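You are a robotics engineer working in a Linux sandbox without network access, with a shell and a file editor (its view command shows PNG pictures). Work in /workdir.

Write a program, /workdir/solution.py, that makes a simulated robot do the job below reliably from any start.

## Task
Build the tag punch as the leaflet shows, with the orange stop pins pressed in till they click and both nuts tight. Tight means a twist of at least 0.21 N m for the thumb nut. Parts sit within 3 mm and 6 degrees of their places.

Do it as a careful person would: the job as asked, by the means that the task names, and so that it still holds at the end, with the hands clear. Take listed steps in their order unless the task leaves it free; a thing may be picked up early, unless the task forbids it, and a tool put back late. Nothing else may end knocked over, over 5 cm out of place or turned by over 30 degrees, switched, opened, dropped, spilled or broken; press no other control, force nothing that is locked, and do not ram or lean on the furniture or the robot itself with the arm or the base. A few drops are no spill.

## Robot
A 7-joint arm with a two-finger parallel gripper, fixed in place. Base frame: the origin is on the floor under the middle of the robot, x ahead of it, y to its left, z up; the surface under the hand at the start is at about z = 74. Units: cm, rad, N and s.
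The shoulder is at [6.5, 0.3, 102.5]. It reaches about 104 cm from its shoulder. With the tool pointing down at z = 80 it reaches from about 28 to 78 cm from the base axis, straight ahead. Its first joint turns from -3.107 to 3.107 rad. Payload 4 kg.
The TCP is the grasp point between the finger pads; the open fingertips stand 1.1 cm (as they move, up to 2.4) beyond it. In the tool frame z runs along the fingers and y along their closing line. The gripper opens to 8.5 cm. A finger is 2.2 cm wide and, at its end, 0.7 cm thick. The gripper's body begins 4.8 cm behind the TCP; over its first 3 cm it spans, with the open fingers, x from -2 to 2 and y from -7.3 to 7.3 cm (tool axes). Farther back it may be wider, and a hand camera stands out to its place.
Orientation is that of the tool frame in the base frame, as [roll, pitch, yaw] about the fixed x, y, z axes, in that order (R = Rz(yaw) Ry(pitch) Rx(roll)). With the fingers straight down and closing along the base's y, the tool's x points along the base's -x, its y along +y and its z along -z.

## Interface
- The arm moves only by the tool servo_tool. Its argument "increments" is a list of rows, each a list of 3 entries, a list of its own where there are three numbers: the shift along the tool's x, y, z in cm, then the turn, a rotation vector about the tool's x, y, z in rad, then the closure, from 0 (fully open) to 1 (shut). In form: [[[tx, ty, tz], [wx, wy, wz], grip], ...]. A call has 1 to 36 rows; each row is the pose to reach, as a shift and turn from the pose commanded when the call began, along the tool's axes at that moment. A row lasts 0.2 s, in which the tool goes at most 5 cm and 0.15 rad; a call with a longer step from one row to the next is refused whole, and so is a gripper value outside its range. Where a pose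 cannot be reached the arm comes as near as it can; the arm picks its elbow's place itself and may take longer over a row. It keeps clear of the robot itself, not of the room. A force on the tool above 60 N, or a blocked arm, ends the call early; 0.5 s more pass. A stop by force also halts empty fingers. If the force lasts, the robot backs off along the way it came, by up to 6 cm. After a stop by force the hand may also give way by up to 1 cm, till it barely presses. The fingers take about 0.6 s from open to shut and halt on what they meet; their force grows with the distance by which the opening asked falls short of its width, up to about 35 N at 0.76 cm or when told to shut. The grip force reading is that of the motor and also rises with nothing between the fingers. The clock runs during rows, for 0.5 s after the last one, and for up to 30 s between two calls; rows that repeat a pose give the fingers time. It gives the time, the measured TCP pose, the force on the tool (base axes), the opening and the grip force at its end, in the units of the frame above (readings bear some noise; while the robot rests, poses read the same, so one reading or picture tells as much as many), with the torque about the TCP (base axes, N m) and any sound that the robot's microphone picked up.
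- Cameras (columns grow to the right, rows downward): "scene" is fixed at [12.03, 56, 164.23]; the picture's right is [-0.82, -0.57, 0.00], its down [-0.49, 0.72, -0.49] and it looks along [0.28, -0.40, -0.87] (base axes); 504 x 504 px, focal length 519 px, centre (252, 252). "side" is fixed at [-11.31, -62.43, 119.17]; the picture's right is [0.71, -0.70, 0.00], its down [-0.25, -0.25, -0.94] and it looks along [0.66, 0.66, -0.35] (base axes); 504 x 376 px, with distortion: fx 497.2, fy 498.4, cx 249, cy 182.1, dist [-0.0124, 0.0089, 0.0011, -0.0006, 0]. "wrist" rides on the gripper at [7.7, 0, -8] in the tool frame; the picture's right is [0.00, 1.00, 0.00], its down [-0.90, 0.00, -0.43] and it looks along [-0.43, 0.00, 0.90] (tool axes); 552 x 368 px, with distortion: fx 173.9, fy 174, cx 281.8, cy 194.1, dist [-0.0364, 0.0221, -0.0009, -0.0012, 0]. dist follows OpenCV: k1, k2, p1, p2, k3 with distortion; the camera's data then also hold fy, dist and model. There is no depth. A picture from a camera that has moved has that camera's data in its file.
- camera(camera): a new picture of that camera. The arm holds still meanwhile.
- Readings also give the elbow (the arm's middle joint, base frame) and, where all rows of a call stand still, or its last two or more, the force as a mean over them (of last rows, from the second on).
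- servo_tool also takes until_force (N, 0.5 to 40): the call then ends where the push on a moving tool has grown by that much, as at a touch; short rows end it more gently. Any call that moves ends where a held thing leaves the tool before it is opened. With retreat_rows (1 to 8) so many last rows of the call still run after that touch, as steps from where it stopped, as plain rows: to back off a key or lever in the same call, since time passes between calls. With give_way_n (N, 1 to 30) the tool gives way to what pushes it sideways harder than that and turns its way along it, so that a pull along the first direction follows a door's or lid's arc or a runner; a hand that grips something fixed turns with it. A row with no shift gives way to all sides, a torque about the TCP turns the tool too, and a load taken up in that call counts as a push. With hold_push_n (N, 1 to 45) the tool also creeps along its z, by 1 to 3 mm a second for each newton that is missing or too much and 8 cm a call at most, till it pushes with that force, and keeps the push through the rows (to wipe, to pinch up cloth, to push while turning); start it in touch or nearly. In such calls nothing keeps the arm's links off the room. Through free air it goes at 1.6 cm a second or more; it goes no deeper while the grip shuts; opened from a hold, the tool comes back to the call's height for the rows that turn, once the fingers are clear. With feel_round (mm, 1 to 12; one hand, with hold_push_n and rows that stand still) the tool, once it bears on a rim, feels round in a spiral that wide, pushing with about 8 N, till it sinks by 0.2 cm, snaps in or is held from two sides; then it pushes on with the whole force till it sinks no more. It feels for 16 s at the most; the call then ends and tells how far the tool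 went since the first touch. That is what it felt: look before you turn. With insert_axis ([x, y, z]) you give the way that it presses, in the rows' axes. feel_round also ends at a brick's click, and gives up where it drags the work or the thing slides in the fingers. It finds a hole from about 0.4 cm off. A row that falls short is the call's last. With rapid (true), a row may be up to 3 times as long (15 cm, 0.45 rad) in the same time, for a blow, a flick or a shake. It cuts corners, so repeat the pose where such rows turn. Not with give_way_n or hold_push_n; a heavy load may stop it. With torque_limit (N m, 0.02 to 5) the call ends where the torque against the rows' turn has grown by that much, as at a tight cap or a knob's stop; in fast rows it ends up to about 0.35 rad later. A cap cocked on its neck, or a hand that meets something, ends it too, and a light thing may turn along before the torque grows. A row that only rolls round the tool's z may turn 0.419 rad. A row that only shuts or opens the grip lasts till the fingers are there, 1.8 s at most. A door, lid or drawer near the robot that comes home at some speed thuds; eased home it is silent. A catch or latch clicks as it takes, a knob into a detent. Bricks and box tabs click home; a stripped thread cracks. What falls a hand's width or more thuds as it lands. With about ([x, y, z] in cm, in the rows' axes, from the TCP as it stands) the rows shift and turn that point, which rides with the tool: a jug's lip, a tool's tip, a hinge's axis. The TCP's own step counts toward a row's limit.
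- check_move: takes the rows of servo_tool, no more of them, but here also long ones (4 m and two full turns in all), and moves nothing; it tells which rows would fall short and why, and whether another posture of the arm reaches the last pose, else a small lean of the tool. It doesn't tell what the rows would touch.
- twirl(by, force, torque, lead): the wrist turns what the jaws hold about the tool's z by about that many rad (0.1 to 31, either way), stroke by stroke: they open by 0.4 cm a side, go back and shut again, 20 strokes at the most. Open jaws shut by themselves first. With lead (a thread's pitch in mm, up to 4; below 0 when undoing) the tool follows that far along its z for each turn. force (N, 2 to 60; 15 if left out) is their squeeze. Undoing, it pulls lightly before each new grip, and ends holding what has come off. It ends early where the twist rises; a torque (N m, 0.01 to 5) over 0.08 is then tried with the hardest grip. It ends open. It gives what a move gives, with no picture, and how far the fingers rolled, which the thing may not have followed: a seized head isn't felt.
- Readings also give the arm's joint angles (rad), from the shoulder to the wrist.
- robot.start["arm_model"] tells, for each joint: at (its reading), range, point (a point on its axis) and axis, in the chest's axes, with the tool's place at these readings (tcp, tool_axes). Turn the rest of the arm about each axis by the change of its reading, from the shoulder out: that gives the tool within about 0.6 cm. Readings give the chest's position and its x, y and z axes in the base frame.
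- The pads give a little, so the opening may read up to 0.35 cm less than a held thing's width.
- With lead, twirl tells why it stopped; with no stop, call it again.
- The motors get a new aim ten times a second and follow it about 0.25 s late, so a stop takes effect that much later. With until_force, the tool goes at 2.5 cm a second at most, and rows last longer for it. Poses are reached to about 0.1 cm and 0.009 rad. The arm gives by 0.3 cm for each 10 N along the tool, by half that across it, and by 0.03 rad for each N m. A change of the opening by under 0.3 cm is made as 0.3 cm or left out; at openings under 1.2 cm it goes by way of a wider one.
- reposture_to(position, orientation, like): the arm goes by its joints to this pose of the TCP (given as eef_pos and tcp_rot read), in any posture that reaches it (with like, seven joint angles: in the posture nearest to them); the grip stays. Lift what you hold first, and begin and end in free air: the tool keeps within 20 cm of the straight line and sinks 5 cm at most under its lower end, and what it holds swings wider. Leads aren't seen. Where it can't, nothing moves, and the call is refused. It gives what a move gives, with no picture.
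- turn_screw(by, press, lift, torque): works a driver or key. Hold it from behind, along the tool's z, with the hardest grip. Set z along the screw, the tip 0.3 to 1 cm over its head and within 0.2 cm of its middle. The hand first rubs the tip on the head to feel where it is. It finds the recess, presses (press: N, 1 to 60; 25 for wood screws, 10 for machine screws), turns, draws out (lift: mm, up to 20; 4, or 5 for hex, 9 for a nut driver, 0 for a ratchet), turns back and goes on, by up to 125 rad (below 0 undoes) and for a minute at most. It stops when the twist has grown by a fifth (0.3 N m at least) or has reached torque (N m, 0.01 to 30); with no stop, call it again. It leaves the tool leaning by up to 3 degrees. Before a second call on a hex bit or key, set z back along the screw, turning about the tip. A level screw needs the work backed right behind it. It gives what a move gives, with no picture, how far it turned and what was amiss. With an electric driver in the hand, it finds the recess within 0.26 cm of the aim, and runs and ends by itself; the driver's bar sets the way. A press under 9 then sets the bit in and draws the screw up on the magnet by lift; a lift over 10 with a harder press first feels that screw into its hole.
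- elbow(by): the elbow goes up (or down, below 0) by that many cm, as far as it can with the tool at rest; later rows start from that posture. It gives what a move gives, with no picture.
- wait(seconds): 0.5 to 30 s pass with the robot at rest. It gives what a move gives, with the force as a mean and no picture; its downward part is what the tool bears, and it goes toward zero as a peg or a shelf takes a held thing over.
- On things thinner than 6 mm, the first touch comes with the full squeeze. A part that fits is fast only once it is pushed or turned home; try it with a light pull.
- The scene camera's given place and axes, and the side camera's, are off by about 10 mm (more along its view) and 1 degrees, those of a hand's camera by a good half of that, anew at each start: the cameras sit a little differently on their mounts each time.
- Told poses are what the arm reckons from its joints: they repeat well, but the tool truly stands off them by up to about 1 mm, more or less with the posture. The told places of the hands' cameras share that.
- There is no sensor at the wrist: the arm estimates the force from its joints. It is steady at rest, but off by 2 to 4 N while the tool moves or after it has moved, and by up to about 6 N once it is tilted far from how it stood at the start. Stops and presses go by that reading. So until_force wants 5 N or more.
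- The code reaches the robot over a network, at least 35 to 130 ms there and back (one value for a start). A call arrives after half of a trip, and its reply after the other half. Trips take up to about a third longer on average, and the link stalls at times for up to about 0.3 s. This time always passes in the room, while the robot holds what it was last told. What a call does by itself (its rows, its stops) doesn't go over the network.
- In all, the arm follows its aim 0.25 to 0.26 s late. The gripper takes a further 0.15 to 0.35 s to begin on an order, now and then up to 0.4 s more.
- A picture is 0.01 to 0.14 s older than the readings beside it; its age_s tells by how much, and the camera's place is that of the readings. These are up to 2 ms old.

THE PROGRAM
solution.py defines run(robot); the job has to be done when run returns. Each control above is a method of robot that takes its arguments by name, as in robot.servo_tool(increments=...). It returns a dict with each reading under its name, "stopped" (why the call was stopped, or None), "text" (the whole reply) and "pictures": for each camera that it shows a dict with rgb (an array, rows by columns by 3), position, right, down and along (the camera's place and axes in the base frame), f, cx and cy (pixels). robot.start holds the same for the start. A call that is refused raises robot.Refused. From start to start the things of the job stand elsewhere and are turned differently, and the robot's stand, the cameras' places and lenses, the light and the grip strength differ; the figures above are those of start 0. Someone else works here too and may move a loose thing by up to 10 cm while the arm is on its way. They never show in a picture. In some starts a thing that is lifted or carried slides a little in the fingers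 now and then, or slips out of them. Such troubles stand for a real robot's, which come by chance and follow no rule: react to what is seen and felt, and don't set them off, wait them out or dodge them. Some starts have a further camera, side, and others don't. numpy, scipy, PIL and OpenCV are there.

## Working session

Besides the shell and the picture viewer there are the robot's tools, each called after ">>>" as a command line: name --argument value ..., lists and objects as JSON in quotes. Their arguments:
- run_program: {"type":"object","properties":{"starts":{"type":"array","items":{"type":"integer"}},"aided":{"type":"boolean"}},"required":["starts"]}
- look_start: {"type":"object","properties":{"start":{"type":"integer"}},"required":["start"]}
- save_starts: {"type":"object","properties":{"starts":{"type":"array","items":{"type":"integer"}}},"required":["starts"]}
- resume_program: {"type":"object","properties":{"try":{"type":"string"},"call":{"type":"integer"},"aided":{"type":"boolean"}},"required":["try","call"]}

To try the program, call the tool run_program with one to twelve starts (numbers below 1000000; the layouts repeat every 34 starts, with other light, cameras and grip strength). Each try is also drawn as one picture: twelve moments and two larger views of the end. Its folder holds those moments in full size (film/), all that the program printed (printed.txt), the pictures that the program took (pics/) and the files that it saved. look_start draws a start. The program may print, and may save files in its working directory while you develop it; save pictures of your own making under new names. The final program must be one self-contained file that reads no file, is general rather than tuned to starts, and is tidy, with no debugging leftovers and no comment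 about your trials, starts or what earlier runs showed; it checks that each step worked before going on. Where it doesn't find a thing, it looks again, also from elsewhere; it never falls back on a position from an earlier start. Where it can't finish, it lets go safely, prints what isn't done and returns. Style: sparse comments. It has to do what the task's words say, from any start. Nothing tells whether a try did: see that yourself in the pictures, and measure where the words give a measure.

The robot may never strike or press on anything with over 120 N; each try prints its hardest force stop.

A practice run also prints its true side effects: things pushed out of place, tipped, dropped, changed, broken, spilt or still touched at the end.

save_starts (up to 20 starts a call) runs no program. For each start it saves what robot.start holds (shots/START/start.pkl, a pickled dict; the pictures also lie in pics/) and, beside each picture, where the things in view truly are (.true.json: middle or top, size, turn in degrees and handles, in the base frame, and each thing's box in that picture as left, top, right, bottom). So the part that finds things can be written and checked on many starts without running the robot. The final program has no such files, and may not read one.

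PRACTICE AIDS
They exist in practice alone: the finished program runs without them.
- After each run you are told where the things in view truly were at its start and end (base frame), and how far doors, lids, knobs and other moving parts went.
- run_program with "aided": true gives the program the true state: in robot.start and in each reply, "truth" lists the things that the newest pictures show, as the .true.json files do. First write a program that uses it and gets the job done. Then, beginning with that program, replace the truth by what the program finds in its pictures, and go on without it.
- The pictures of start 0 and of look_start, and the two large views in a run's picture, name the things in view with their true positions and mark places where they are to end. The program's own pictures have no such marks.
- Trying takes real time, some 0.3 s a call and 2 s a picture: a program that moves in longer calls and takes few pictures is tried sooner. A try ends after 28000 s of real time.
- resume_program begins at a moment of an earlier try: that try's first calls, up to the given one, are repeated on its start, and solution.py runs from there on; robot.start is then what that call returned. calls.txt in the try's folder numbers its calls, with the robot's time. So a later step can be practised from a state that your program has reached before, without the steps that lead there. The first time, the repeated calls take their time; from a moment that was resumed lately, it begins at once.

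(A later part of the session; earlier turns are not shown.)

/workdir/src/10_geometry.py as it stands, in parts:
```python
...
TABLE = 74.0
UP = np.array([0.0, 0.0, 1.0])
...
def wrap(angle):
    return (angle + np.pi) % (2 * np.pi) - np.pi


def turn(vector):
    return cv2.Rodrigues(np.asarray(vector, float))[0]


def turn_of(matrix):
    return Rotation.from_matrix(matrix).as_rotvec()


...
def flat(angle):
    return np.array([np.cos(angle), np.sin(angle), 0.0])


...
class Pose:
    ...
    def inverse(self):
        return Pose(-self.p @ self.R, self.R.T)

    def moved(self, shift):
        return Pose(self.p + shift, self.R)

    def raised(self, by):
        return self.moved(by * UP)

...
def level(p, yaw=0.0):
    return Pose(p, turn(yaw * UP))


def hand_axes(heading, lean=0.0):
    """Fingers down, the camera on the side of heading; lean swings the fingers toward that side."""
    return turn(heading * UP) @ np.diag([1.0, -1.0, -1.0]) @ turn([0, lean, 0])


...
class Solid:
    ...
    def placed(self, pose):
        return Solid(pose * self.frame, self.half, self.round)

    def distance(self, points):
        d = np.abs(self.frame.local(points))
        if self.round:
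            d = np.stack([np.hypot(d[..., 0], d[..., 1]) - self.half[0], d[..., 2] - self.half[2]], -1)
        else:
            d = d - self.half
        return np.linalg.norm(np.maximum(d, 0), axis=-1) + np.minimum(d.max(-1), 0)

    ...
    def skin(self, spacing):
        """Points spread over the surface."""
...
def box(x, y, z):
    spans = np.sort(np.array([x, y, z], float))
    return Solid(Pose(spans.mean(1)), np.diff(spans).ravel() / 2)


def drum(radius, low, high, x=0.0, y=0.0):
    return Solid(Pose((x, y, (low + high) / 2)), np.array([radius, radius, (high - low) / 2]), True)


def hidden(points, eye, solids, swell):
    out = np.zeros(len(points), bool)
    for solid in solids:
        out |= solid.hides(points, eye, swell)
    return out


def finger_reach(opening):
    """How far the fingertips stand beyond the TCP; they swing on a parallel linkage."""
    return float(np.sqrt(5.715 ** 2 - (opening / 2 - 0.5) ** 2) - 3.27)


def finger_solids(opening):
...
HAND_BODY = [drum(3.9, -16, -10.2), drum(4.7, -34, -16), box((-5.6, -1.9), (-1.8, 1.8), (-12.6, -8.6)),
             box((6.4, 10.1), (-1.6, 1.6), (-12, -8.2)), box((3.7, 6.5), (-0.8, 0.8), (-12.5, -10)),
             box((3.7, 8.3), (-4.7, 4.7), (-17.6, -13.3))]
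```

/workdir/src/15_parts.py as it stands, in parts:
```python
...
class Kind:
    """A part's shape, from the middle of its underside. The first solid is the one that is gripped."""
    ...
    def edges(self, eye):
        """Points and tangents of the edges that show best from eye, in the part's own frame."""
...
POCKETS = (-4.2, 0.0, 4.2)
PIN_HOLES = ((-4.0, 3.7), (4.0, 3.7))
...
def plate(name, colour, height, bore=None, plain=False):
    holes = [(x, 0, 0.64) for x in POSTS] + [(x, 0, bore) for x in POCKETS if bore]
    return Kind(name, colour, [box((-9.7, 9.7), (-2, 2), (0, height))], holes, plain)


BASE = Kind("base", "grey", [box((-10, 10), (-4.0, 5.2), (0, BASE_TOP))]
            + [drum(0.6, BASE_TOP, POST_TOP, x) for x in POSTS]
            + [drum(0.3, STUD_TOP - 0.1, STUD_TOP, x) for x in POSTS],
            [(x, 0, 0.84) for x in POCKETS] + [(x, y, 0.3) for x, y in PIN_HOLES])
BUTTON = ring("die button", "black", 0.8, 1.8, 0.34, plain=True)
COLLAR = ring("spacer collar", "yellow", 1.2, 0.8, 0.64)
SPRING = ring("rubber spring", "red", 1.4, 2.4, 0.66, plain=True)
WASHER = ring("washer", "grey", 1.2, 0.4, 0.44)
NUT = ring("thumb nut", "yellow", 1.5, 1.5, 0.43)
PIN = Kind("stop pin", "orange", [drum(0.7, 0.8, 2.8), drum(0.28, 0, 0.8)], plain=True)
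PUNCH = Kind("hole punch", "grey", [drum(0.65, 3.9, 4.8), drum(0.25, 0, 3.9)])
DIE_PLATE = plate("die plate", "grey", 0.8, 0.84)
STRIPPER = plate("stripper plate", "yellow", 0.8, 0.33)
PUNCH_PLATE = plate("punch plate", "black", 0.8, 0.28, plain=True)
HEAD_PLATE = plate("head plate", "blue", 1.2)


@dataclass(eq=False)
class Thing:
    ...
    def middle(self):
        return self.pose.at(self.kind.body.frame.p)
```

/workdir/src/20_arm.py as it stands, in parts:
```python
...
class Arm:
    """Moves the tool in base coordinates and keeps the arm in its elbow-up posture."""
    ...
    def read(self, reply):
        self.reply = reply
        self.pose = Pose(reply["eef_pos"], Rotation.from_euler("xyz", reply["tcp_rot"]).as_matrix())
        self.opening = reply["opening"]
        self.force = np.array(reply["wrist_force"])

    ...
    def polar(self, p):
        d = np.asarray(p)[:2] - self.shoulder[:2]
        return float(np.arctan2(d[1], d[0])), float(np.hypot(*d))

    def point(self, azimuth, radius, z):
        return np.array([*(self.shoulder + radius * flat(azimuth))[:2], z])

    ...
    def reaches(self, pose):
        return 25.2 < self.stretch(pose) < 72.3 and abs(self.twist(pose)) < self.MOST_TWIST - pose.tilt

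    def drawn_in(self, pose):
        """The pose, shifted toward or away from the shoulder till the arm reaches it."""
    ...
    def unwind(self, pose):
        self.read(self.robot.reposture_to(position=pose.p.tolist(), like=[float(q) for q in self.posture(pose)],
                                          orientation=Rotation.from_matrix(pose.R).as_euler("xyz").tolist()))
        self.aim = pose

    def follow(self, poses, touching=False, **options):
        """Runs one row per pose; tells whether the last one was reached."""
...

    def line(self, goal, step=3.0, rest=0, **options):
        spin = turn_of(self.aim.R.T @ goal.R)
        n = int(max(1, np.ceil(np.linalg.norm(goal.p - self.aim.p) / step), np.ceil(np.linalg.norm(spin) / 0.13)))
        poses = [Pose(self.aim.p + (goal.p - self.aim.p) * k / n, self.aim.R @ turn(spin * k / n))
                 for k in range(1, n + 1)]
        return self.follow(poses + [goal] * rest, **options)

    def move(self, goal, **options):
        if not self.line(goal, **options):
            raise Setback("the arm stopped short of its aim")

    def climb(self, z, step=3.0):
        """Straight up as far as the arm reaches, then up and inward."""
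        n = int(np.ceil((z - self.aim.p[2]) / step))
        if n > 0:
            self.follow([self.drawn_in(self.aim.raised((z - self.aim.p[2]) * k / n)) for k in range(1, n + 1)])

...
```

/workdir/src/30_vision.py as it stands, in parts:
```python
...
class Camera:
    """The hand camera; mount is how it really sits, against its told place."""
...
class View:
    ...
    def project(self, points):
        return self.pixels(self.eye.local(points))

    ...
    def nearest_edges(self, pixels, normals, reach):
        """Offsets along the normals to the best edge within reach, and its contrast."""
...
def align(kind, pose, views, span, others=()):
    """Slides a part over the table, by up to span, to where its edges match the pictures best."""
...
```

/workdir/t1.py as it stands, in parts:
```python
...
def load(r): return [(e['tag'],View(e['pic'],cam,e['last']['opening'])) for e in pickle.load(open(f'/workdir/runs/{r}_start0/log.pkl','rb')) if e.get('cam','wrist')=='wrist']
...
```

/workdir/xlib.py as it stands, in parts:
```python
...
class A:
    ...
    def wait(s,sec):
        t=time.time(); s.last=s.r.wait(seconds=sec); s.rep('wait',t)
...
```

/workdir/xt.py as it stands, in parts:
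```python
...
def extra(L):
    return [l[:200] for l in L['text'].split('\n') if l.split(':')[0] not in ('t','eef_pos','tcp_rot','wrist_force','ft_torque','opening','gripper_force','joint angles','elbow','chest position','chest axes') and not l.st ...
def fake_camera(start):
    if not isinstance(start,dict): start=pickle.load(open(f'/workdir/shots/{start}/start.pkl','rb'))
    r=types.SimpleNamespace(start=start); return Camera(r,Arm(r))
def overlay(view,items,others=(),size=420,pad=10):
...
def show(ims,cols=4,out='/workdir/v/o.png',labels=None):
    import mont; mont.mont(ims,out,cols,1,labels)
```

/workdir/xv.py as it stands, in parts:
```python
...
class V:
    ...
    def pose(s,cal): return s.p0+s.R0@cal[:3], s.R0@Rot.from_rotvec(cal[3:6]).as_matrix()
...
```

View /workdir/v/a.png

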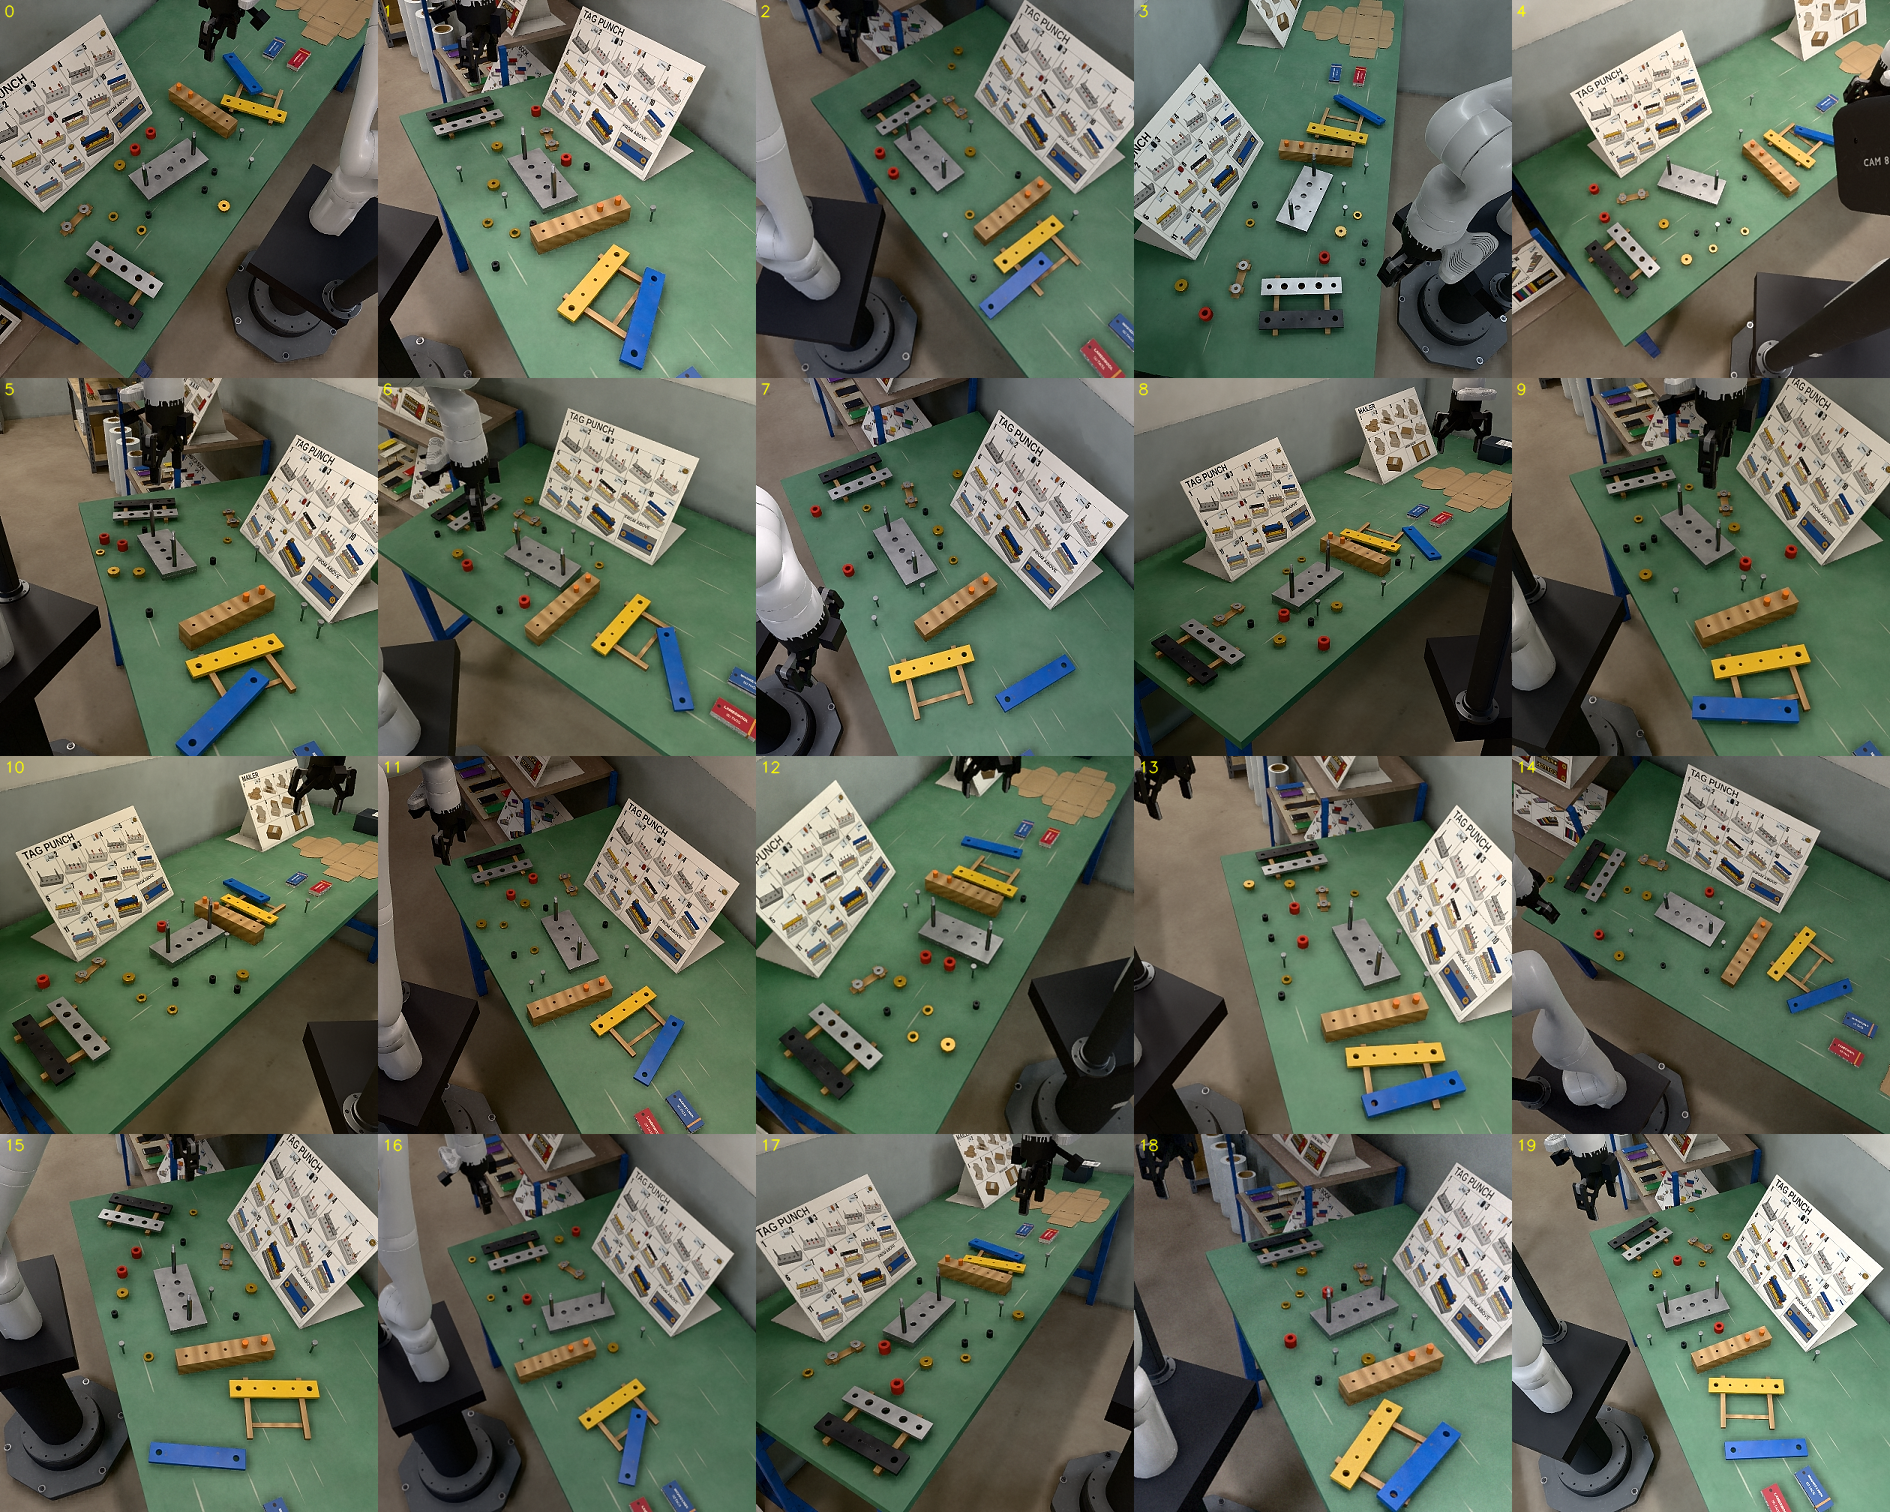

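```bash
cd /workdir
python3 - <<'E'
s=open('/workdir/src/20_arm.py').read()
i=s.index('    def climb(self'); 
s=s[:i]+'''    def shaft(self, pose, z):
        """Poses from this one up to the height z: straight up as far as the arm reaches, then inward."""
        n = int(np.ceil(max(z - pose.p[2], 0) / 2.5))
        return [pose] + [self.drawn_in(pose.raised((z - pose.p[2]) * k / n)) for k in range(1, n + 1)]

    def arc(self, start, goal):
        """Poses along an arc about the shoulder, the hand turning the way that the last joint allows."""
        def split(pose):
            return (np.array([*self.polar(pose.p), pose.p[2], self.twist(pose)]),
                    turn_of(hand_axes(pose.yaw).T @ pose.R))
        (a, lean_a), (b, lean_b) = split(start), split(goal)
        d = b - a
        length = np.linalg.norm([d[0] * max(a[1], b[1]), d[1], d[2]])
        n = int(np.ceil(max(1, length / 3.5, (abs(d[0] + d[3]) + np.linalg.norm(lean_b - lean_a)) / 0.135)))
        poses = []
        for k in np.arange(1, n + 1) / n:
            azimuth, radius, z, twist = a + d * k
            axes = hand_axes(azimuth + twist) @ turn(lean_a + (lean_b - lean_a) * k)
            poses.append(self.drawn_in(Pose(self.point(azimuth, radius, z), axes)))
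        return poses

    def run(self, poses):
        rows = []
        for a, b in zip([self.aim] + poses, poses):
            rows += between(a, b, 4.0)
        return self.follow(rows)

    def jaws(self, opening):
        self.closure = float(np.clip(1 - opening / 8.5, 0, 1))
        self.follow([self.aim], touching=True)
'''
i=s.index('    def line(self'); j=s.index('    def move(self')
s=s[:i]+'''    def line(self, goal, step=2.5, rest=0, **options):
        return self.follow(between(self.aim, goal, step) + [goal] * rest, **options)

'''+s[j:]
open('/workdir/src/20_arm.py','w').write(s)
s=open('/workdir/src/10_geometry.py').read()
s=s.replace('''def hand_axes(''','''def between(a, b, step):
    spin = turn_of(a.R.T @ b.R)
    n = int(max(1, np.ceil(np.linalg.norm(b.p - a.p) / step), np.ceil(np.linalg.norm(spin) / 0.14)))
    return [Pose(a.p + (b.p - a.p) * k / n, a.R @ turn(spin * k / n)) for k in range(1, n + 1)]


def hand_axes(''')
open('/workdir/src/10_geometry.py','w').write(s)
s=open('/workdir/src/15_parts.py').read()
s=s.replace('''HEAD_PLATE = plate("head plate", "blue", 1.2)
''','''HEAD_PLATE = plate("head plate", "blue", 1.2)
BLOCK = Kind("pin block", "wood", [box((-11.5, 11.5), (-2.2, 2.2), (0, 4.0))])
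LEAFLET = Kind("leaflet", "white", [box((-21, 21), (0, 29.7), (-0.3, 0))])
''').replace('drum(0.7, 0.8, 2.8)','drum(0.65, 0.8, 2.7)')
open('/workdir/src/15_parts.py','w').write(s)
E
cat > src/50_room.py <<'E'


# ---------------------------------------------------------------- keeping clear

CRUISE = 95.5


class Obstacles:
    """What the hand has to keep clear of, as a cloud of points."""

    def __init__(self, things):
        self.points = np.vstack([np.zeros((0, 3))] + [solid.skin(1.2 if thing.kind is LEAFLET else 0.6)
                                                      for thing in things for solid in thing.solids])

    def room(self, hand, opening, load=()):
        """The least gap around the hand. The fingertips may come close to what lies under them."""
        fingers = [solid.placed(Pose((0, 0, -0.4))) for solid in finger_solids(opening)[1:]]
        body = finger_solids(opening)[:1] + HAND_BODY
        local = hand.local(self.points)
        local = local[(np.abs(local[:, :2]) < 14).all(1) & (local[:, 2] < 10) & (local[:, 2] > -38)]
        least = 3.0
        for solids, spare in ((fingers, 0.0), (body, 0.2), (load, 0.0)):
            for solid in solids:
                frame = hand * solid.frame
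                least = min(least, frame.p[2] - np.abs(frame.R[2]) @ solid.half - TABLE + 0.6 - 6 * spare,
                            solid.distance(local).min(initial=9) - spare)
        return least

    def least_room(self, hands, opening, load=(), enough=0.0):
        least = 3.0
        for hand in hands:
            least = min(least, self.room(hand, opening, load))
            if least < enough:
                break
        return least
E
cat > x1.py <<'E'
from xt import *
class X:
    def __init__(s,robot,state=None):
        if 'arm_model' not in robot.start or 'wrist' not in robot.start.get('pictures',{}):
            st=pickle.load(open('/workdir/shots/0/start.pkl','rb')); s.cam=fake_camera(st); s.arm=s.cam.arm; s.cam.robot=s.arm.robot=robot
            s.arm.read(robot.wait(seconds=.5)); s.arm.aim=s.arm.pose
        else:
            s.arm=Arm(robot); s.cam=Camera(robot,s.arm)
        s.robot=robot; s.cam.mount=Pose([0.462,0.124,0.521],turn([-0.002,0.0004,0.0144]))
        T=lambda k,x,y,z=74,a=0: Thing(k,level((x,y,z),np.radians(a)))
        s.base=Thing(BASE,level((46.39,12.347,74),-1.854))
        s.loose=[T(BUTTON,43.3,25.9),T(BUTTON,36.8,5.5),T(BUTTON,35.8,11.7),T(PIN,55.5,-9.9,77.2),T(PIN,60.2,-10.4,77.2),T(DIE_PLATE,39,40.4,75.2,3),T(COLLAR,42.2,30.1),T(COLLAR,50.3,31.3),T(STRIPPER,39.2,-19.2,75.2,15),T(SPRING,58.4,5.5),T(SPRING,58.4,12.5),T(PUNCH_PLATE,38.6,48.2,75.2,3),T(PUNCH,29.9,-1.4),T(PUNCH,36.9,-8.1),T(PUNCH,52.7,-1.5),T(HEAD_PLATE,49.6,-29.8,75,-31),T(WASHER,57.5,40.2,75.1),T(WASHER,57.2,34.2,75.1),T(NUT,29.0,12.95),T(NUT,58.5,18.5)]
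        s.fix=[T(BLOCK,51,-9.4,74,-6),Thing(LEAFLET,level((64.5,19.5,74),-1.626)*Pose(R=turn([1.05,0,0])))]
        s.done=[]; s.held=None; s.log=[]; s.ims=[]
        if state:
            d=pickle.load(open(state,'rb')); K={k.name:k for k in globals().values() if isinstance(k,Kind)}
            U=lambda t:Thing(K[t[0]],Pose(*t[1:]))
            s.base=U(d['base']); s.loose=[U(t) for t in d['loose']]; s.done=[U(t) for t in d['done']]; s.held=d['held'] and U(d['held']); s.arm.closure=d['closure']
    def save(s,name):
        P=lambda t:(t.kind.name,t.pose.p,t.pose.R)
        pickle.dump(dict(base=P(s.base),loose=[P(t) for t in s.loose],done=[P(t) for t in s.done],held=s.held and P(s.held),closure=s.arm.closure),open(name+'.pkl','wb'))
        print('saved',name,'t',s.arm.reply['t'])
    def finish(s):
        pickle.dump(s.log,open('log.pkl','wb'))
        if s.ims: show(s.ims,6,'fits.png')
    def all(s): return [s.base]+s.loose+s.fix+s.done
    def look(s,tag):
        pic=s.robot.camera(camera='wrist')['pictures']['wrist']; s.log.append(dict(tag=tag,pic=pic,last={k:v for k,v in s.arm.reply.items() if k!='pictures'}))
        return View(pic,s.cam,s.arm.opening)
    def begin(s):
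        a=s.arm; a.run(a.shaft(a.aim,112)); a.unwind(Pose(a.point(0,42,108),hand_axes(0)))
    def travel(s,goal):
        a=s.arm; ob=Obstacles(s.all())
        for z in (CRUISE,101,107):
            up,down=a.shaft(a.aim,z),a.shaft(goal,z); arc=a.arc(up[-1],down[-1])
            if ob.least_room(arc,a.opening,enough=1.5)>=1.5: break
        assert a.run(up[1:]+arc+down[::-1][1:]+[goal]),extra(a.reply)
    def grasp(s,t,heading,low,lean=0):
        R=hand_axes(heading,lean); return Pose(t.pose.p+low*UP-finger_reach(t.kind.width)*R[:,2],R)
    def pick(s,kind,low,gap=.7,lean=0,free=False):
        a=s.arm; t=next(t for t in s.loose if t.kind is kind); s.loose.remove(t); ob=Obstacles(s.all()); w=kind.width+2*gap
        oth=[x for o in s.all() for x in o.solids]
        best=[]
        for h in (np.arange(24)*np.pi/12 if kind.round else t.pose.yaw+np.array([0,np.pi])):
            g=s.grasp(t,h,low,lean)
            if a.reaches(g): best.append((min(ob.least_room(a.shaft(g,92)[::2],w),1.5)-.2*abs(a.twist(g))-2*hidden(t.middle[None],g.at([7.7,0,-8]),oth,.5)[0],h))
        sc,h=max(best); a.jaws(w); vs=[]
        for back,up in ((5,8),(0,2.5+kind.height-low)):
            g=s.grasp(t,h,low,lean).raised(up).moved(-back*flat(h)*(up>5)*(kind.round))
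            if not vs: s.travel(g.raised(0 if not back else 4))
            else: a.move(g.raised(2)); a.move(g,rest=1)
            vs.append(s.look(kind.name))
            if len(vs)==1: t.pose=align(kind,t.pose,vs,.6,oth)
            t.pose,sup=fit(kind,t.pose,vs,[.3,.3,.3 if free else .01]+([.2,.2] if free else [1e-3]*2)+[.05],oth,reaches=(6,5,4,3,2,1.5) if free else (3,2,1.5,1.5))
            if not kind.round: h=t.pose.yaw+(0 if abs(wrap(h-t.pose.yaw))<1 else np.pi)
        g=s.grasp(t,h,low,lean)
        if free: g=t.pose*s.grasp(Thing(kind,Pose()),h-t.pose.yaw,low)
        a.move(g,step=1,rest=1); v=s.look(kind.name+' at')
        p,sup2=fit(kind,t.pose,[v],[.1,.1,.005,1e-3,1e-3,.02],oth); s.ims.append(overlay(v,[(kind,p)],oth,300))
        a.jaws(0); rel=a.pose.inverse()*p
        if kind.round: rel=Pose(rel.p,hand_axes(0,lean).T)
        print('pick',kind.name,f'room {sc:.1f} sup {sup:.2f} {sup2:.2f} d',(p.p-t.pose.p)[:2],'open',a.opening,'rel',rel.p,'F',a.force)
        s.held=Thing(kind,rel); a.move(a.aim.raised(4),step=.7); s.inhand('lift')
    def inhand(s,tag,v=None,keep=False):
        v=v or s.look(tag); k=s.held.kind; oth=[x for o in s.done+[s.base] for x in o.solids]
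        p,sup=fit(k,v.hand*s.held.pose,[v],[.15,.15,.005,.02,.02,.02],oth,pivot=k.body.frame.p)
        rel=v.hand.inverse()*p; s.ims.append(overlay(v,[(k,p)],oth,300))
        print('  ',tag,'inhand',rel.p,'turn',turn_of(s.held.pose.R.T@rel.R),f'sup {sup:.2f} open',s.arm.opening)
        if keep: s.held.pose=rel
    def see_base(s,v):
        oth=[x for o in s.done+s.loose for x in o.solids]+([x.placed(v.hand) for x in s.held.solids] if s.held else [])
        p,sup=fit(BASE,s.base.pose,[v],[.2,.2,.003,1e-4,1e-4,.02],oth)
        print('   base',s.base.pose.local(p.p)[:2],round(p.yaw-s.base.pose.yaw,4),round(sup,2)); s.base.pose=p
    def hand_for(s,xyz,yaw):
        return s.base.pose*level(xyz,yaw)*s.held.pose.inverse()
    def at(s): return s.base.pose.local((s.arm.pose*s.held.pose).p)
    def hover(s,xyz,yaw,above=(3,.5)):
        for i,h in enumerate(above):
            g=s.hand_for(xyz,yaw).raised(h)
            s.travel(g) if i==0 else s.arm.move(g,step=1,rest=1)
            v=s.look('hover'); s.see_base(v)
        s.inhand('hover',v)
    def down(s,xyz,yaw,dz,step=.15):
        s.arm.line(s.hand_for(xyz,yaw).raised(dz),step=step,rest=1,touching=True); return s.at()-xyz
    def probe(s,xyz,yaw,span,n,deep=.22,seed=0):
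        rs=np.random.RandomState(seed); out=[]
        for i in range(n):
            d=np.r_[rs.uniform(-span,span,2),0]; g=s.hand_for(xyz+d,yaw)
            s.arm.follow([Pose([*s.arm.aim.p[:2],g.p[2]+.3],g.R)]*2+[g.raised(.3)]*2,touching=True)
            s.arm.follow([g.raised(z) for z in (.15,.05,-.05,-.15,-deep)],touching=True); out.append([*(s.at()-xyz)*10,s.arm.force[2]])
        s.arm.line(s.hand_for(xyz+d,yaw).raised(.4),touching=True)
        for o in sorted(out,key=lambda o:o[2]): print('(%.1f %.1f z%.1f F%.0f)'%tuple(o),end=' ')
        print()
    def release(s,seat,yaw,gap=.5):
        a=s.arm; a.jaws(s.held.kind.width+2*gap); t=Thing(s.held.kind,s.base.pose*level(seat,yaw)); s.held=None
        a.move(a.aim.raised(3),step=1); a.run(a.shaft(a.aim,max(a.aim.p[2]+2,91))); v=s.look('done'); oth=[x for o in s.done+[s.base] for x in o.solids]
        p,sup=fit(t.kind,t.pose,[v],[.1,.1,.1,.01,.01,.01],oth); s.ims.append(overlay(v,[(t.kind,p)],oth,300)); s.done.append(t)
        print('   done',t.pose.local(p.p),round(sup,2))
E
cat > solution.py <<'E'
import sys; sys.path.insert(0,'/workdir')
from x1 import *
def run(robot):
    x=X(robot); a=x.arm
    try:
        x.begin()
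        for i,px in enumerate(POCKETS):
            x.pick(BUTTON,.7); e=np.array([px,0,2.2]); yaw=[-np.pi/2,np.pi/2+.5,np.pi/2][i] if 0 else [.6,.6,np.pi-.6][i]
            x.hover(e,yaw)
            if i==0: x.probe(e,yaw,.08,24); x.inhand('after')
            for k in range(12):
                r=x.down(e+np.r_[np.random.RandomState(k).uniform(-.04,.04,2)*(k>0),0],yaw,-.22); print('   down',r*10,a.force)
                if r[2]<-.14: break
                x.down(e,yaw,.3,.3)
            print('   deep',x.down(e,yaw,-.55)*10,a.force)
            x.release((px,0,1.2),yaw)
        x.save('s1')
        x.pick(PIN,1.2); e=np.array([*PIN_HOLES[0],2.2]); yaw=np.pi/2
        x.hover(e,yaw); x.save('s2')
        x.probe(e,yaw,.1,24); x.inhand('after')
    finally: x.finish()
E
```

```text
(no output)
```

>>> run_program --starts '[0]'

```text
start 0: the program ran to its end; ended at 266 s after 185 calls; force stops 0; side effects: punch lay is still touched; picture: runs/010_start0/film.png
truly, at the start (base frame, cm): punch base middle [47.1, 12.1, 80.1], turned -106.0 degrees; die plate middle [39.1, 40.4, 75.6], turned 3.0 degrees; stripper plate middle [39.2, -19.3, 75.6], turned 15.0 degrees; punch plate middle [38.7, 48.2, 75.6], turned 3.0 degrees; head plate middle [49.6, -29.8, 75.6], turned -31.0 degrees; die button middle [43.4, 25.9, 74.9], turned -74.0 degrees; hole punch middle [29.9, -1.4, 76.4], turned -9.0 degrees; die button middle [36.8, 5.5, 74.9], turned -19.0 degrees; hole punch middle [36.9, -8.1, 76.4], turned -45.0 degrees; die button middle [35.8, 11.7, 74.9], turned 170.0 degrees; hole punch middle [52.7, -1.5, 76.4], turned 91.0 degrees; spacer collar middle [42.3, 30.1, 74.4], turned -177.0 degrees; rubber spring middle [58.5,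 5.4, 75.2], turned -40.0 degrees; washer middle [57.6, 40.2, 75.3], turned -91.0 degrees; spacer collar middle [50.4, 31.3, 74.4], turned 1.0 degrees; rubber spring middle [58.5, 12.4, 75.2], turned -116.0 degrees
truly, at the end (base frame, cm): punch base middle [47.1, 12.1, 80.1], turned -106.0 degrees; die plate middle [39.1, 40.4, 75.6], turned 3.0 degrees; stripper plate middle [39.2, -19.3, 75.6], turned 15.0 degrees; punch plate middle [38.7, 48.2, 75.6], turned 3.0 degrees; head plate middle [49.6, -29.8, 75.6], turned -31.0 degrees; die button middle [47.7, 16.3, 76.1], turned 120.0 degrees; hole punch middle [29.9, -1.4, 76.4], turned -9.0 degrees; die button middle [46.5, 12.3, 76.1], turned -45.0 degrees; hole punch middle [36.9, -8.1, 76.4], turned -45.0 degrees; die button middle [45.3, 8.3, 76.1], turned -163.0 degrees; hole punch middle [52.7, -1.5, 76.4], turned 91.0 degrees; spacer collar middle [42.3, 30.1, 74.4], turned -177.0 degrees; rubber spring middle [58.5, 5.4, 75.2], turned -40.0 degrees; washer middle [57.6, 40.2, 75.3], turned -91.0 degrees; spacer collar middle [50.4, 31.3, 74.4], turned 1.0 degrees; rubber spring middle [58.5, 12.4, 75.2], turned -116.0 degrees
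) (0.0 -0.1 z-1.3 F3) (-0.2 -0.3 z-1.1 F3) (-0.4 0.1 z-1.0 F5) (-0.5 0.2 z-1.0 F4) (-0.4 -0.0 z-1.0 F3) (-0.2 0.1 z-0.9 F5) (-0.5 0.1 z-0.9 F4) (0.8 -0.1 z-0.9 F4) (-0.4 0.4 z-0.8 F5) (-0.4 0.4 z-0.7 F4) (-0.7 0.9 z-0.3 F7) (0.8 0.7 z-0.3 F7) (0.4 1.2 z-0.2 F7) (0.1 0.9 z-0.1 F8) (0.2 0.7 z-0.1 F7) 
   after inhand [ 0.048 -0.012  3.184] turn [ 0.    -0.002 -0.   ] sup 0.55 open 1.6
   down [-0.034 -0.248 -1.365] [ 0.2 -0.4  6.1]
   down [ 0.192 -0.545 -2.564] [-0.4 -0.4  1.4]
   deep [ 0.146 -0.508 -5.565] [0.4 0.6 2.5]
   done [ 0.045 -0.045 -0.061] 1.0
pick die button room 1.0 sup 0.98 0.79 d [0.019 0.012] open 1.6 rel [0.023 0.001 3.16 ] F [-0.5  1.1  2.9]
   lift inhand [-0.072 -0.028  3.16 ] turn [0.002 0.026 0.   ] sup 0.73 open 1.6
   base [-0.003  0.008] -0.0005 0.95
   base [ 0.013 -0.004] 0.0003 0.88
   hover inhand [ 0.026 -0.044  3.16 ] turn [ 0.009 -0.01   0.   ] sup 0.53 open 1.6
   down [-0.18  -0.27  -2.482] [-1.8 -0.2  2.6]
   deep [-0.316 -0.017 -5.483] [-1.8  0.8  2.7]
   done [-0.001 -0.009 -0.031] 1.0
pick die button room 1.5 sup 0.86 0.39 d [0.147 0.006] open 1.6 rel [0.102 0.037 3.132] F [-0.3 -0.9  1.4]
   lift inhand [0.074 0.006 3.132] turn [-0.009  0.005  0.   ] sup 0.26 open 1.6
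   base [-0.03   0.009] -0.0003 0.96
   base [ 0.003 -0.013] 0.0004 0.97
   hover inhand [ 0.084 -0.047  3.132] turn [ 0.006 -0.003 -0.   ] sup 0.32 open 1.6
   down [ 0.045  0.019 -0.162] [-0.3 -0.1  6.9]
   down [-1.322  0.735 -1.958] [1.4 1.1 2.3]
   deep [-1.201  0.799 -5.058] [1.2 0.3 3.1]
   done [ 0.024  0.038 -0.042] 0.97
saved s1 t 172.6
pick stop pin room 0.8 sup 0.75 0.67 d [-0.077  0.033] open 1.36 rel [-0.08 -0.01  3.69] F [-0.6 -1.4  4. ]
   lift inhand [-0.158 -0.051  3.69 ] turn [0.005 0.008 0.   ] sup 0.89 open 1.36
   base [0.018 0.04 ] -0.0001 0.95
   base [-0.02  -0.033] 0.0002 0.97
   hover inhand [-0.112 -0.039  3.69 ] turn [ 0.001 -0.002  0.   ] sup 0.69 open 1.36
saved s2 t 191.0
(-1.1 0.9 z-2.8 F4) (0.5 0.7 z-2.8 F2) (-0.5 0.3 z-2.7 F2) (-0.8 1.6 z-2.7 F3) (-0.2 0.5 z-2.7 F3) (0.3 0.9 z-2.7 F3) (0.6 0.2 z-2.7 F3) (-1.4 0.5 z-2.6 F3) (-0.1 -0.6 z-2.6 F1) (0.2 0.9 z-2.6 F3) (1.0 0.8 z-2.6 F1) (0.4 1.7 z-2.5 F1) (0.3 0.5 z-2.5 F2) (-1.1 -0.3 z-2.4 F3) (-0.3 0.8 z-2.4 F2) (-0.0 1.0 z-2.3 F2) (-0.6 1.4 z-2.3 F3) (0.1 0.5 z-2.3 F3) (-0.6 -0.4 z-2.2 F2) (-0.2 0.7 z-2.2 F3) (0.3 1.0 z-2.2 F1) (-0.3 0.2 z-2.1 F3) (1.1 1.1 z-2.0 F2) (-1.0 1.2 z-2.0 F2) 
   after inhand [-0.123 -0.069  3.69 ] turn [ 0.015 -0.003 -0.   ] sup 0.62 open 1.36
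```

```bash
cd /workdir && head -8 runs/010_start0/printed.txt; cat runs/010_start0/calls.txt | sed -n '125,140p' | cut -c1-150
```

```text
pick die button room 1.3 sup 0.88 0.61 d [0.032 0.018] open 1.6 rel [0.052 0.052 3.184] F [-1.2 -0.6  2.8]
   lift inhand [-0.017 -0.025  3.184] turn [0.001 0.016 0.   ] sup 0.45 open 1.6
   base [0.018 0.016] 0.0007 0.9
   base [ 0.001 -0.011] 0.0003 0.87
   hover inhand [ 0.065 -0.014  3.184] turn [-0.001 -0.004  0.   ] sup 0.55 open 1.6
(-0.1 -0.4 z-2.7 F3) (0.4 -0.4 z-2.4 F3) (-0.0 -0.8 z-2.1 F2) (0.1 -0.6 z-2.0 F1) (0.3 -0.4 z-2.0 F1) (0.0 -0.4 z-1.9 F2) (0.6 -0.3 z-1.6 F2) (-0.2 -0.3 z-1.6 F2) (-0.0 -0.2 z-1.4 F4) (0.0 -0.1 z-1.3 F3) (-0.2 -0.3 z-1.1 F3) (-0.4 0.1 z-1.0 F5) (-0.5 0.2 z-1.0 F4) (-0.4 -0.0 z-1.0 F3) (-0.2 0.1 z-0.9 F5) (-0.5 0.1 z-0.9 F4) (0.8 -0.1 z-0.9 F4) (-0.4 0.4 z-0.8 F5) (-0.4 0.4 z-0.7 F4) (-0.7 0.9 z-0.3 F7) (0.8 0.7 z-0.3 F7) (0.4 1.2 z-0.2 F7) (0.1 0.9 z-0.1 F8) (0.2 0.7 z-0.1 F7) 
   after inhand [ 0.048 -0.012  3.184] turn [ 0.    -0.002 -0.   ] sup 0.55 open 1.6
   down [-0.034 -0.248 -1.365] [ 0.2 -0.4  6.1]
125 179.5 s servo_tool
126 179.6 s camera
127 181.4 s servo_tool
128 181.5 s camera
129 182.8 s servo_tool
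130 184.6 s servo_tool
131 184.7 s camera
132 189.4 s servo_tool
133 189.5 s camera
134 191.0 s servo_tool
135 191.2 s camera
136 192.6 s servo_tool
137 194.2 s servo_tool
138 195.7 s servo_tool
139 197.3 s servo_tool
140 198.7 s servo_tool
```

View /workdir/runs/010_start0/fits.png

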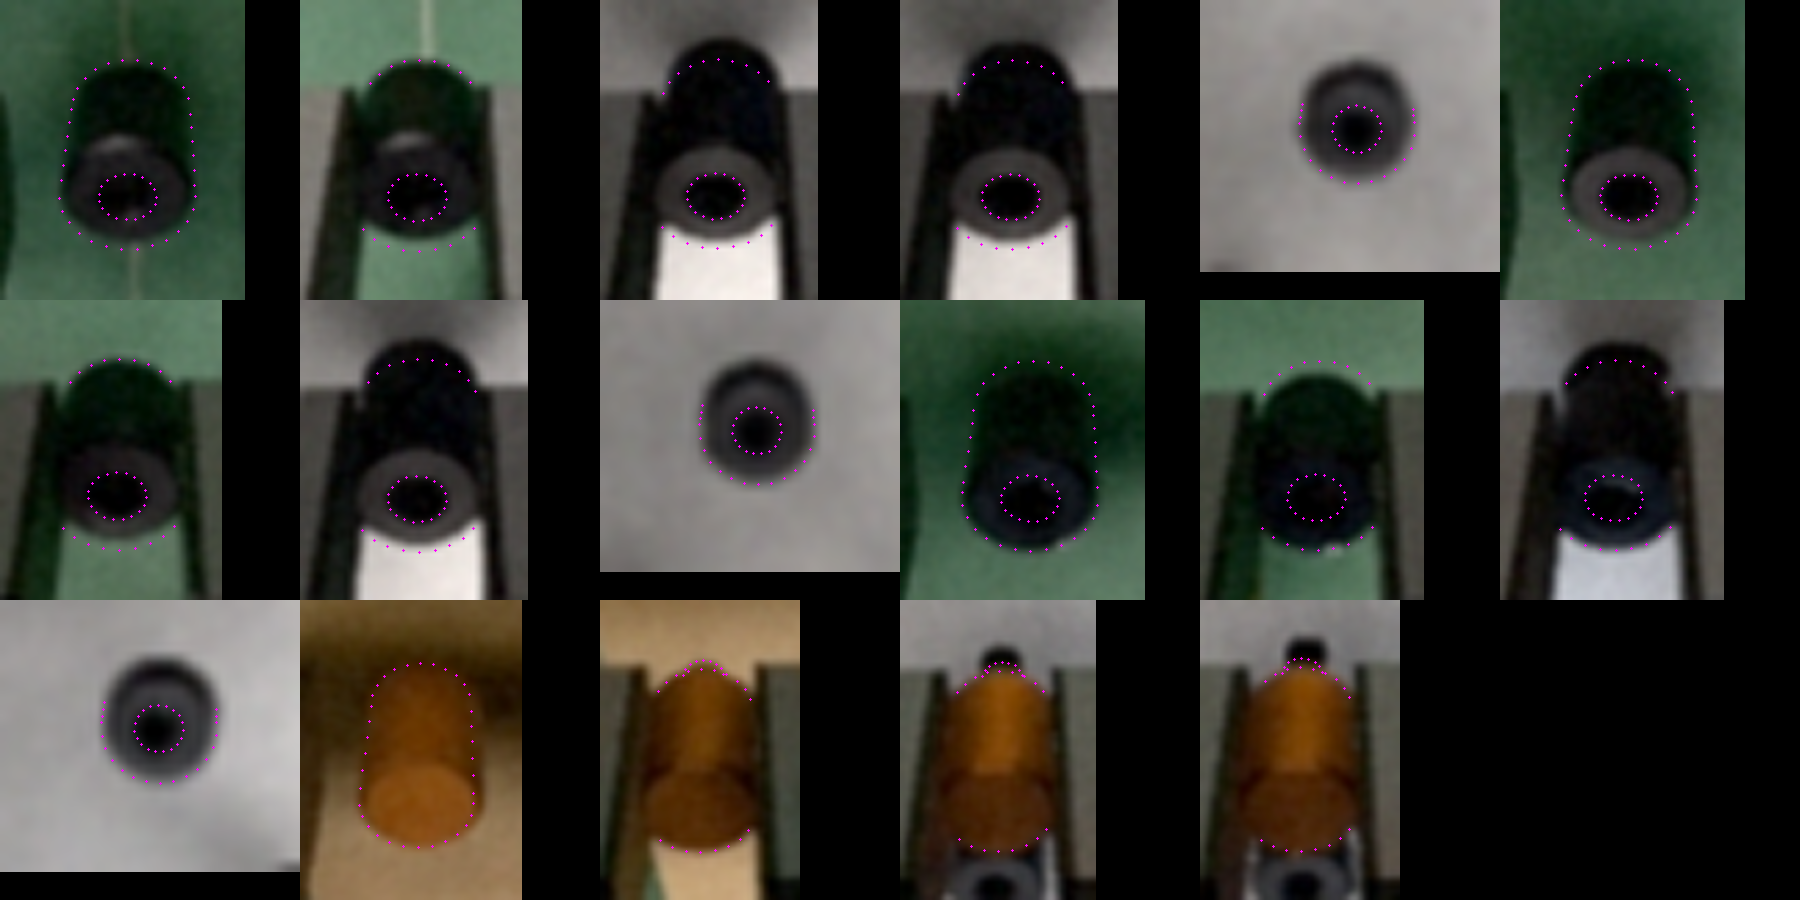

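```bash
cd /workdir && cat > t3.py <<'E'
from xt import *
import xt
cam=fake_camera(0); cam.mount=Pose([0.462,0.124,0.521],turn([-0.002,0.0004,0.0144]))
B=[(e['tag'],e) for e in pickle.load(open(f'/workdir/runs/006_start0/log.pkl','rb'))]
for gam in (1,1.5,2.2):
  print('gamma',gam)
  for tag,k,p,y in (('button',BUTTON,(43.263,25.919,73.96),0),('spring',SPRING,(58.385,12.573,73.9),0),('collar',COLLAR,(42.143,30.171,73.9),0),('nut',NUT,(29.022,12.948,73.93),0),('dplate',DIE_PLATE,(39.005,40.462,75.188),3),('punch',PUNCH,(29.853,-1.371,73.95),0),('pin',PIN,(55.5,-9.94,77.2),0)):
    out=[]
    for t,e in B:
        if t!=tag: continue
        v=View(e['pic'],cam,e['last']['opening']); im=np.asarray(e['pic']['rgb'],np.float32)/255
        v.image=cv2.GaussianBlur(im**gam*255*gam**1.0,(0,0),.5)
        q,s=fit(k,level(p,np.radians(y)),[v],[.3,.3,.001,1e-3,1e-3,.05])
        P,N=v.edges(k,q,[]); 
        if len(P)<10: continue
        u=v.project(P); off,c=v.nearest_edges(u,N,2)
        L=q.local(P); c0=v.project(q.at(np.c_[0*L[:,:2],L[:,2]])) if k.round else v.project(q.at([[0,0,.8]]))
        sg=np.sign(((u-c0)*N).sum(1)); outer=np.hypot(*L[:,:2].T)>k.width/2-.05 if k.round else abs(L[:,1])>1.95
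        out.append('%.2f/%.2f'%(np.median((off*sg)[outer]),np.median((off*sg)[~outer]) if k.round and (~outer).any() else 0))
    print(' ',tag,*out)
E
python3 t3.py 2>&1 | grep -v Warn
```

```text
gamma 1
  button -0.23/-0.03 -0.26/0.01 -0.21/0.18 -0.26/-0.08 -0.24/0.07
  spring -0.24/-0.04 -0.18/0.18 -0.28/-0.18
  collar -0.26/0.18 -0.15/0.00 -0.43/0.11 -0.24/0.08 -0.13/-0.21
  nut -0.07/0.15 -0.54/0.42 -0.28/0.18 -0.03/-0.04 -0.19/0.37
  dplate 0.24/0.00 0.27/0.00 0.20/0.00 0.25/0.00 0.14/0.00 0.34/0.00
  punch -0.28/-0.16 -0.48/-0.39 -0.30/-0.19 -0.31/-0.16 -0.23/-0.20
  pin -0.00/-0.35 0.13/0.00 0.27/-0.03 0.03/0.00
gamma 1.5
  button -0.12/0.21 -0.16/0.21 -0.13/0.40 -0.15/0.12 -0.17/0.35
  spring -0.30/0.09 -0.36/0.23 -0.42/0.02
  collar -0.32/0.30 -0.23/0.14 -0.57/0.26 -0.36/0.18 -0.16/-0.01
  nut -0.15/0.23 -0.85/0.62 -0.37/0.29 -0.20/0.07 -0.37/0.53
  dplate 0.16/0.00 0.15/0.00 0.08/0.00 0.16/0.00 0.07/0.00 0.25/0.00
  punch -0.35/-0.09 -0.53/-0.28 -0.39/-0.07 -0.49/-0.08 -0.17/-0.16
  pin 0.02/-0.17 0.17/0.00 0.12/-0.15 0.07/0.00
gamma 2.2
  button -0.05/0.41 -0.06/0.30 -0.01/0.47 -0.04/0.24 -0.02/0.51
  spring -0.37/0.24 -0.35/0.58 -0.43/0.28
  collar -0.40/0.47 -0.34/0.35 -0.57/0.43 -0.28/0.23 -0.24/0.18
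  nut -0.16/0.35 -0.85/0.83 -0.55/0.37 -0.29/0.16 -0.46/0.56
  dplate 0.05/0.00 0.03/0.00 -0.03/0.00 0.02/0.00 0.02/0.00 0.14/0.00
  punch -0.49/-0.07 -0.59/-0.19 -0.49/0.01 -0.58/-0.03 -0.26/-0.09
  pin 0.01/-0.60 0.12/0.00 0.08/-0.48 0.04/0.00
```

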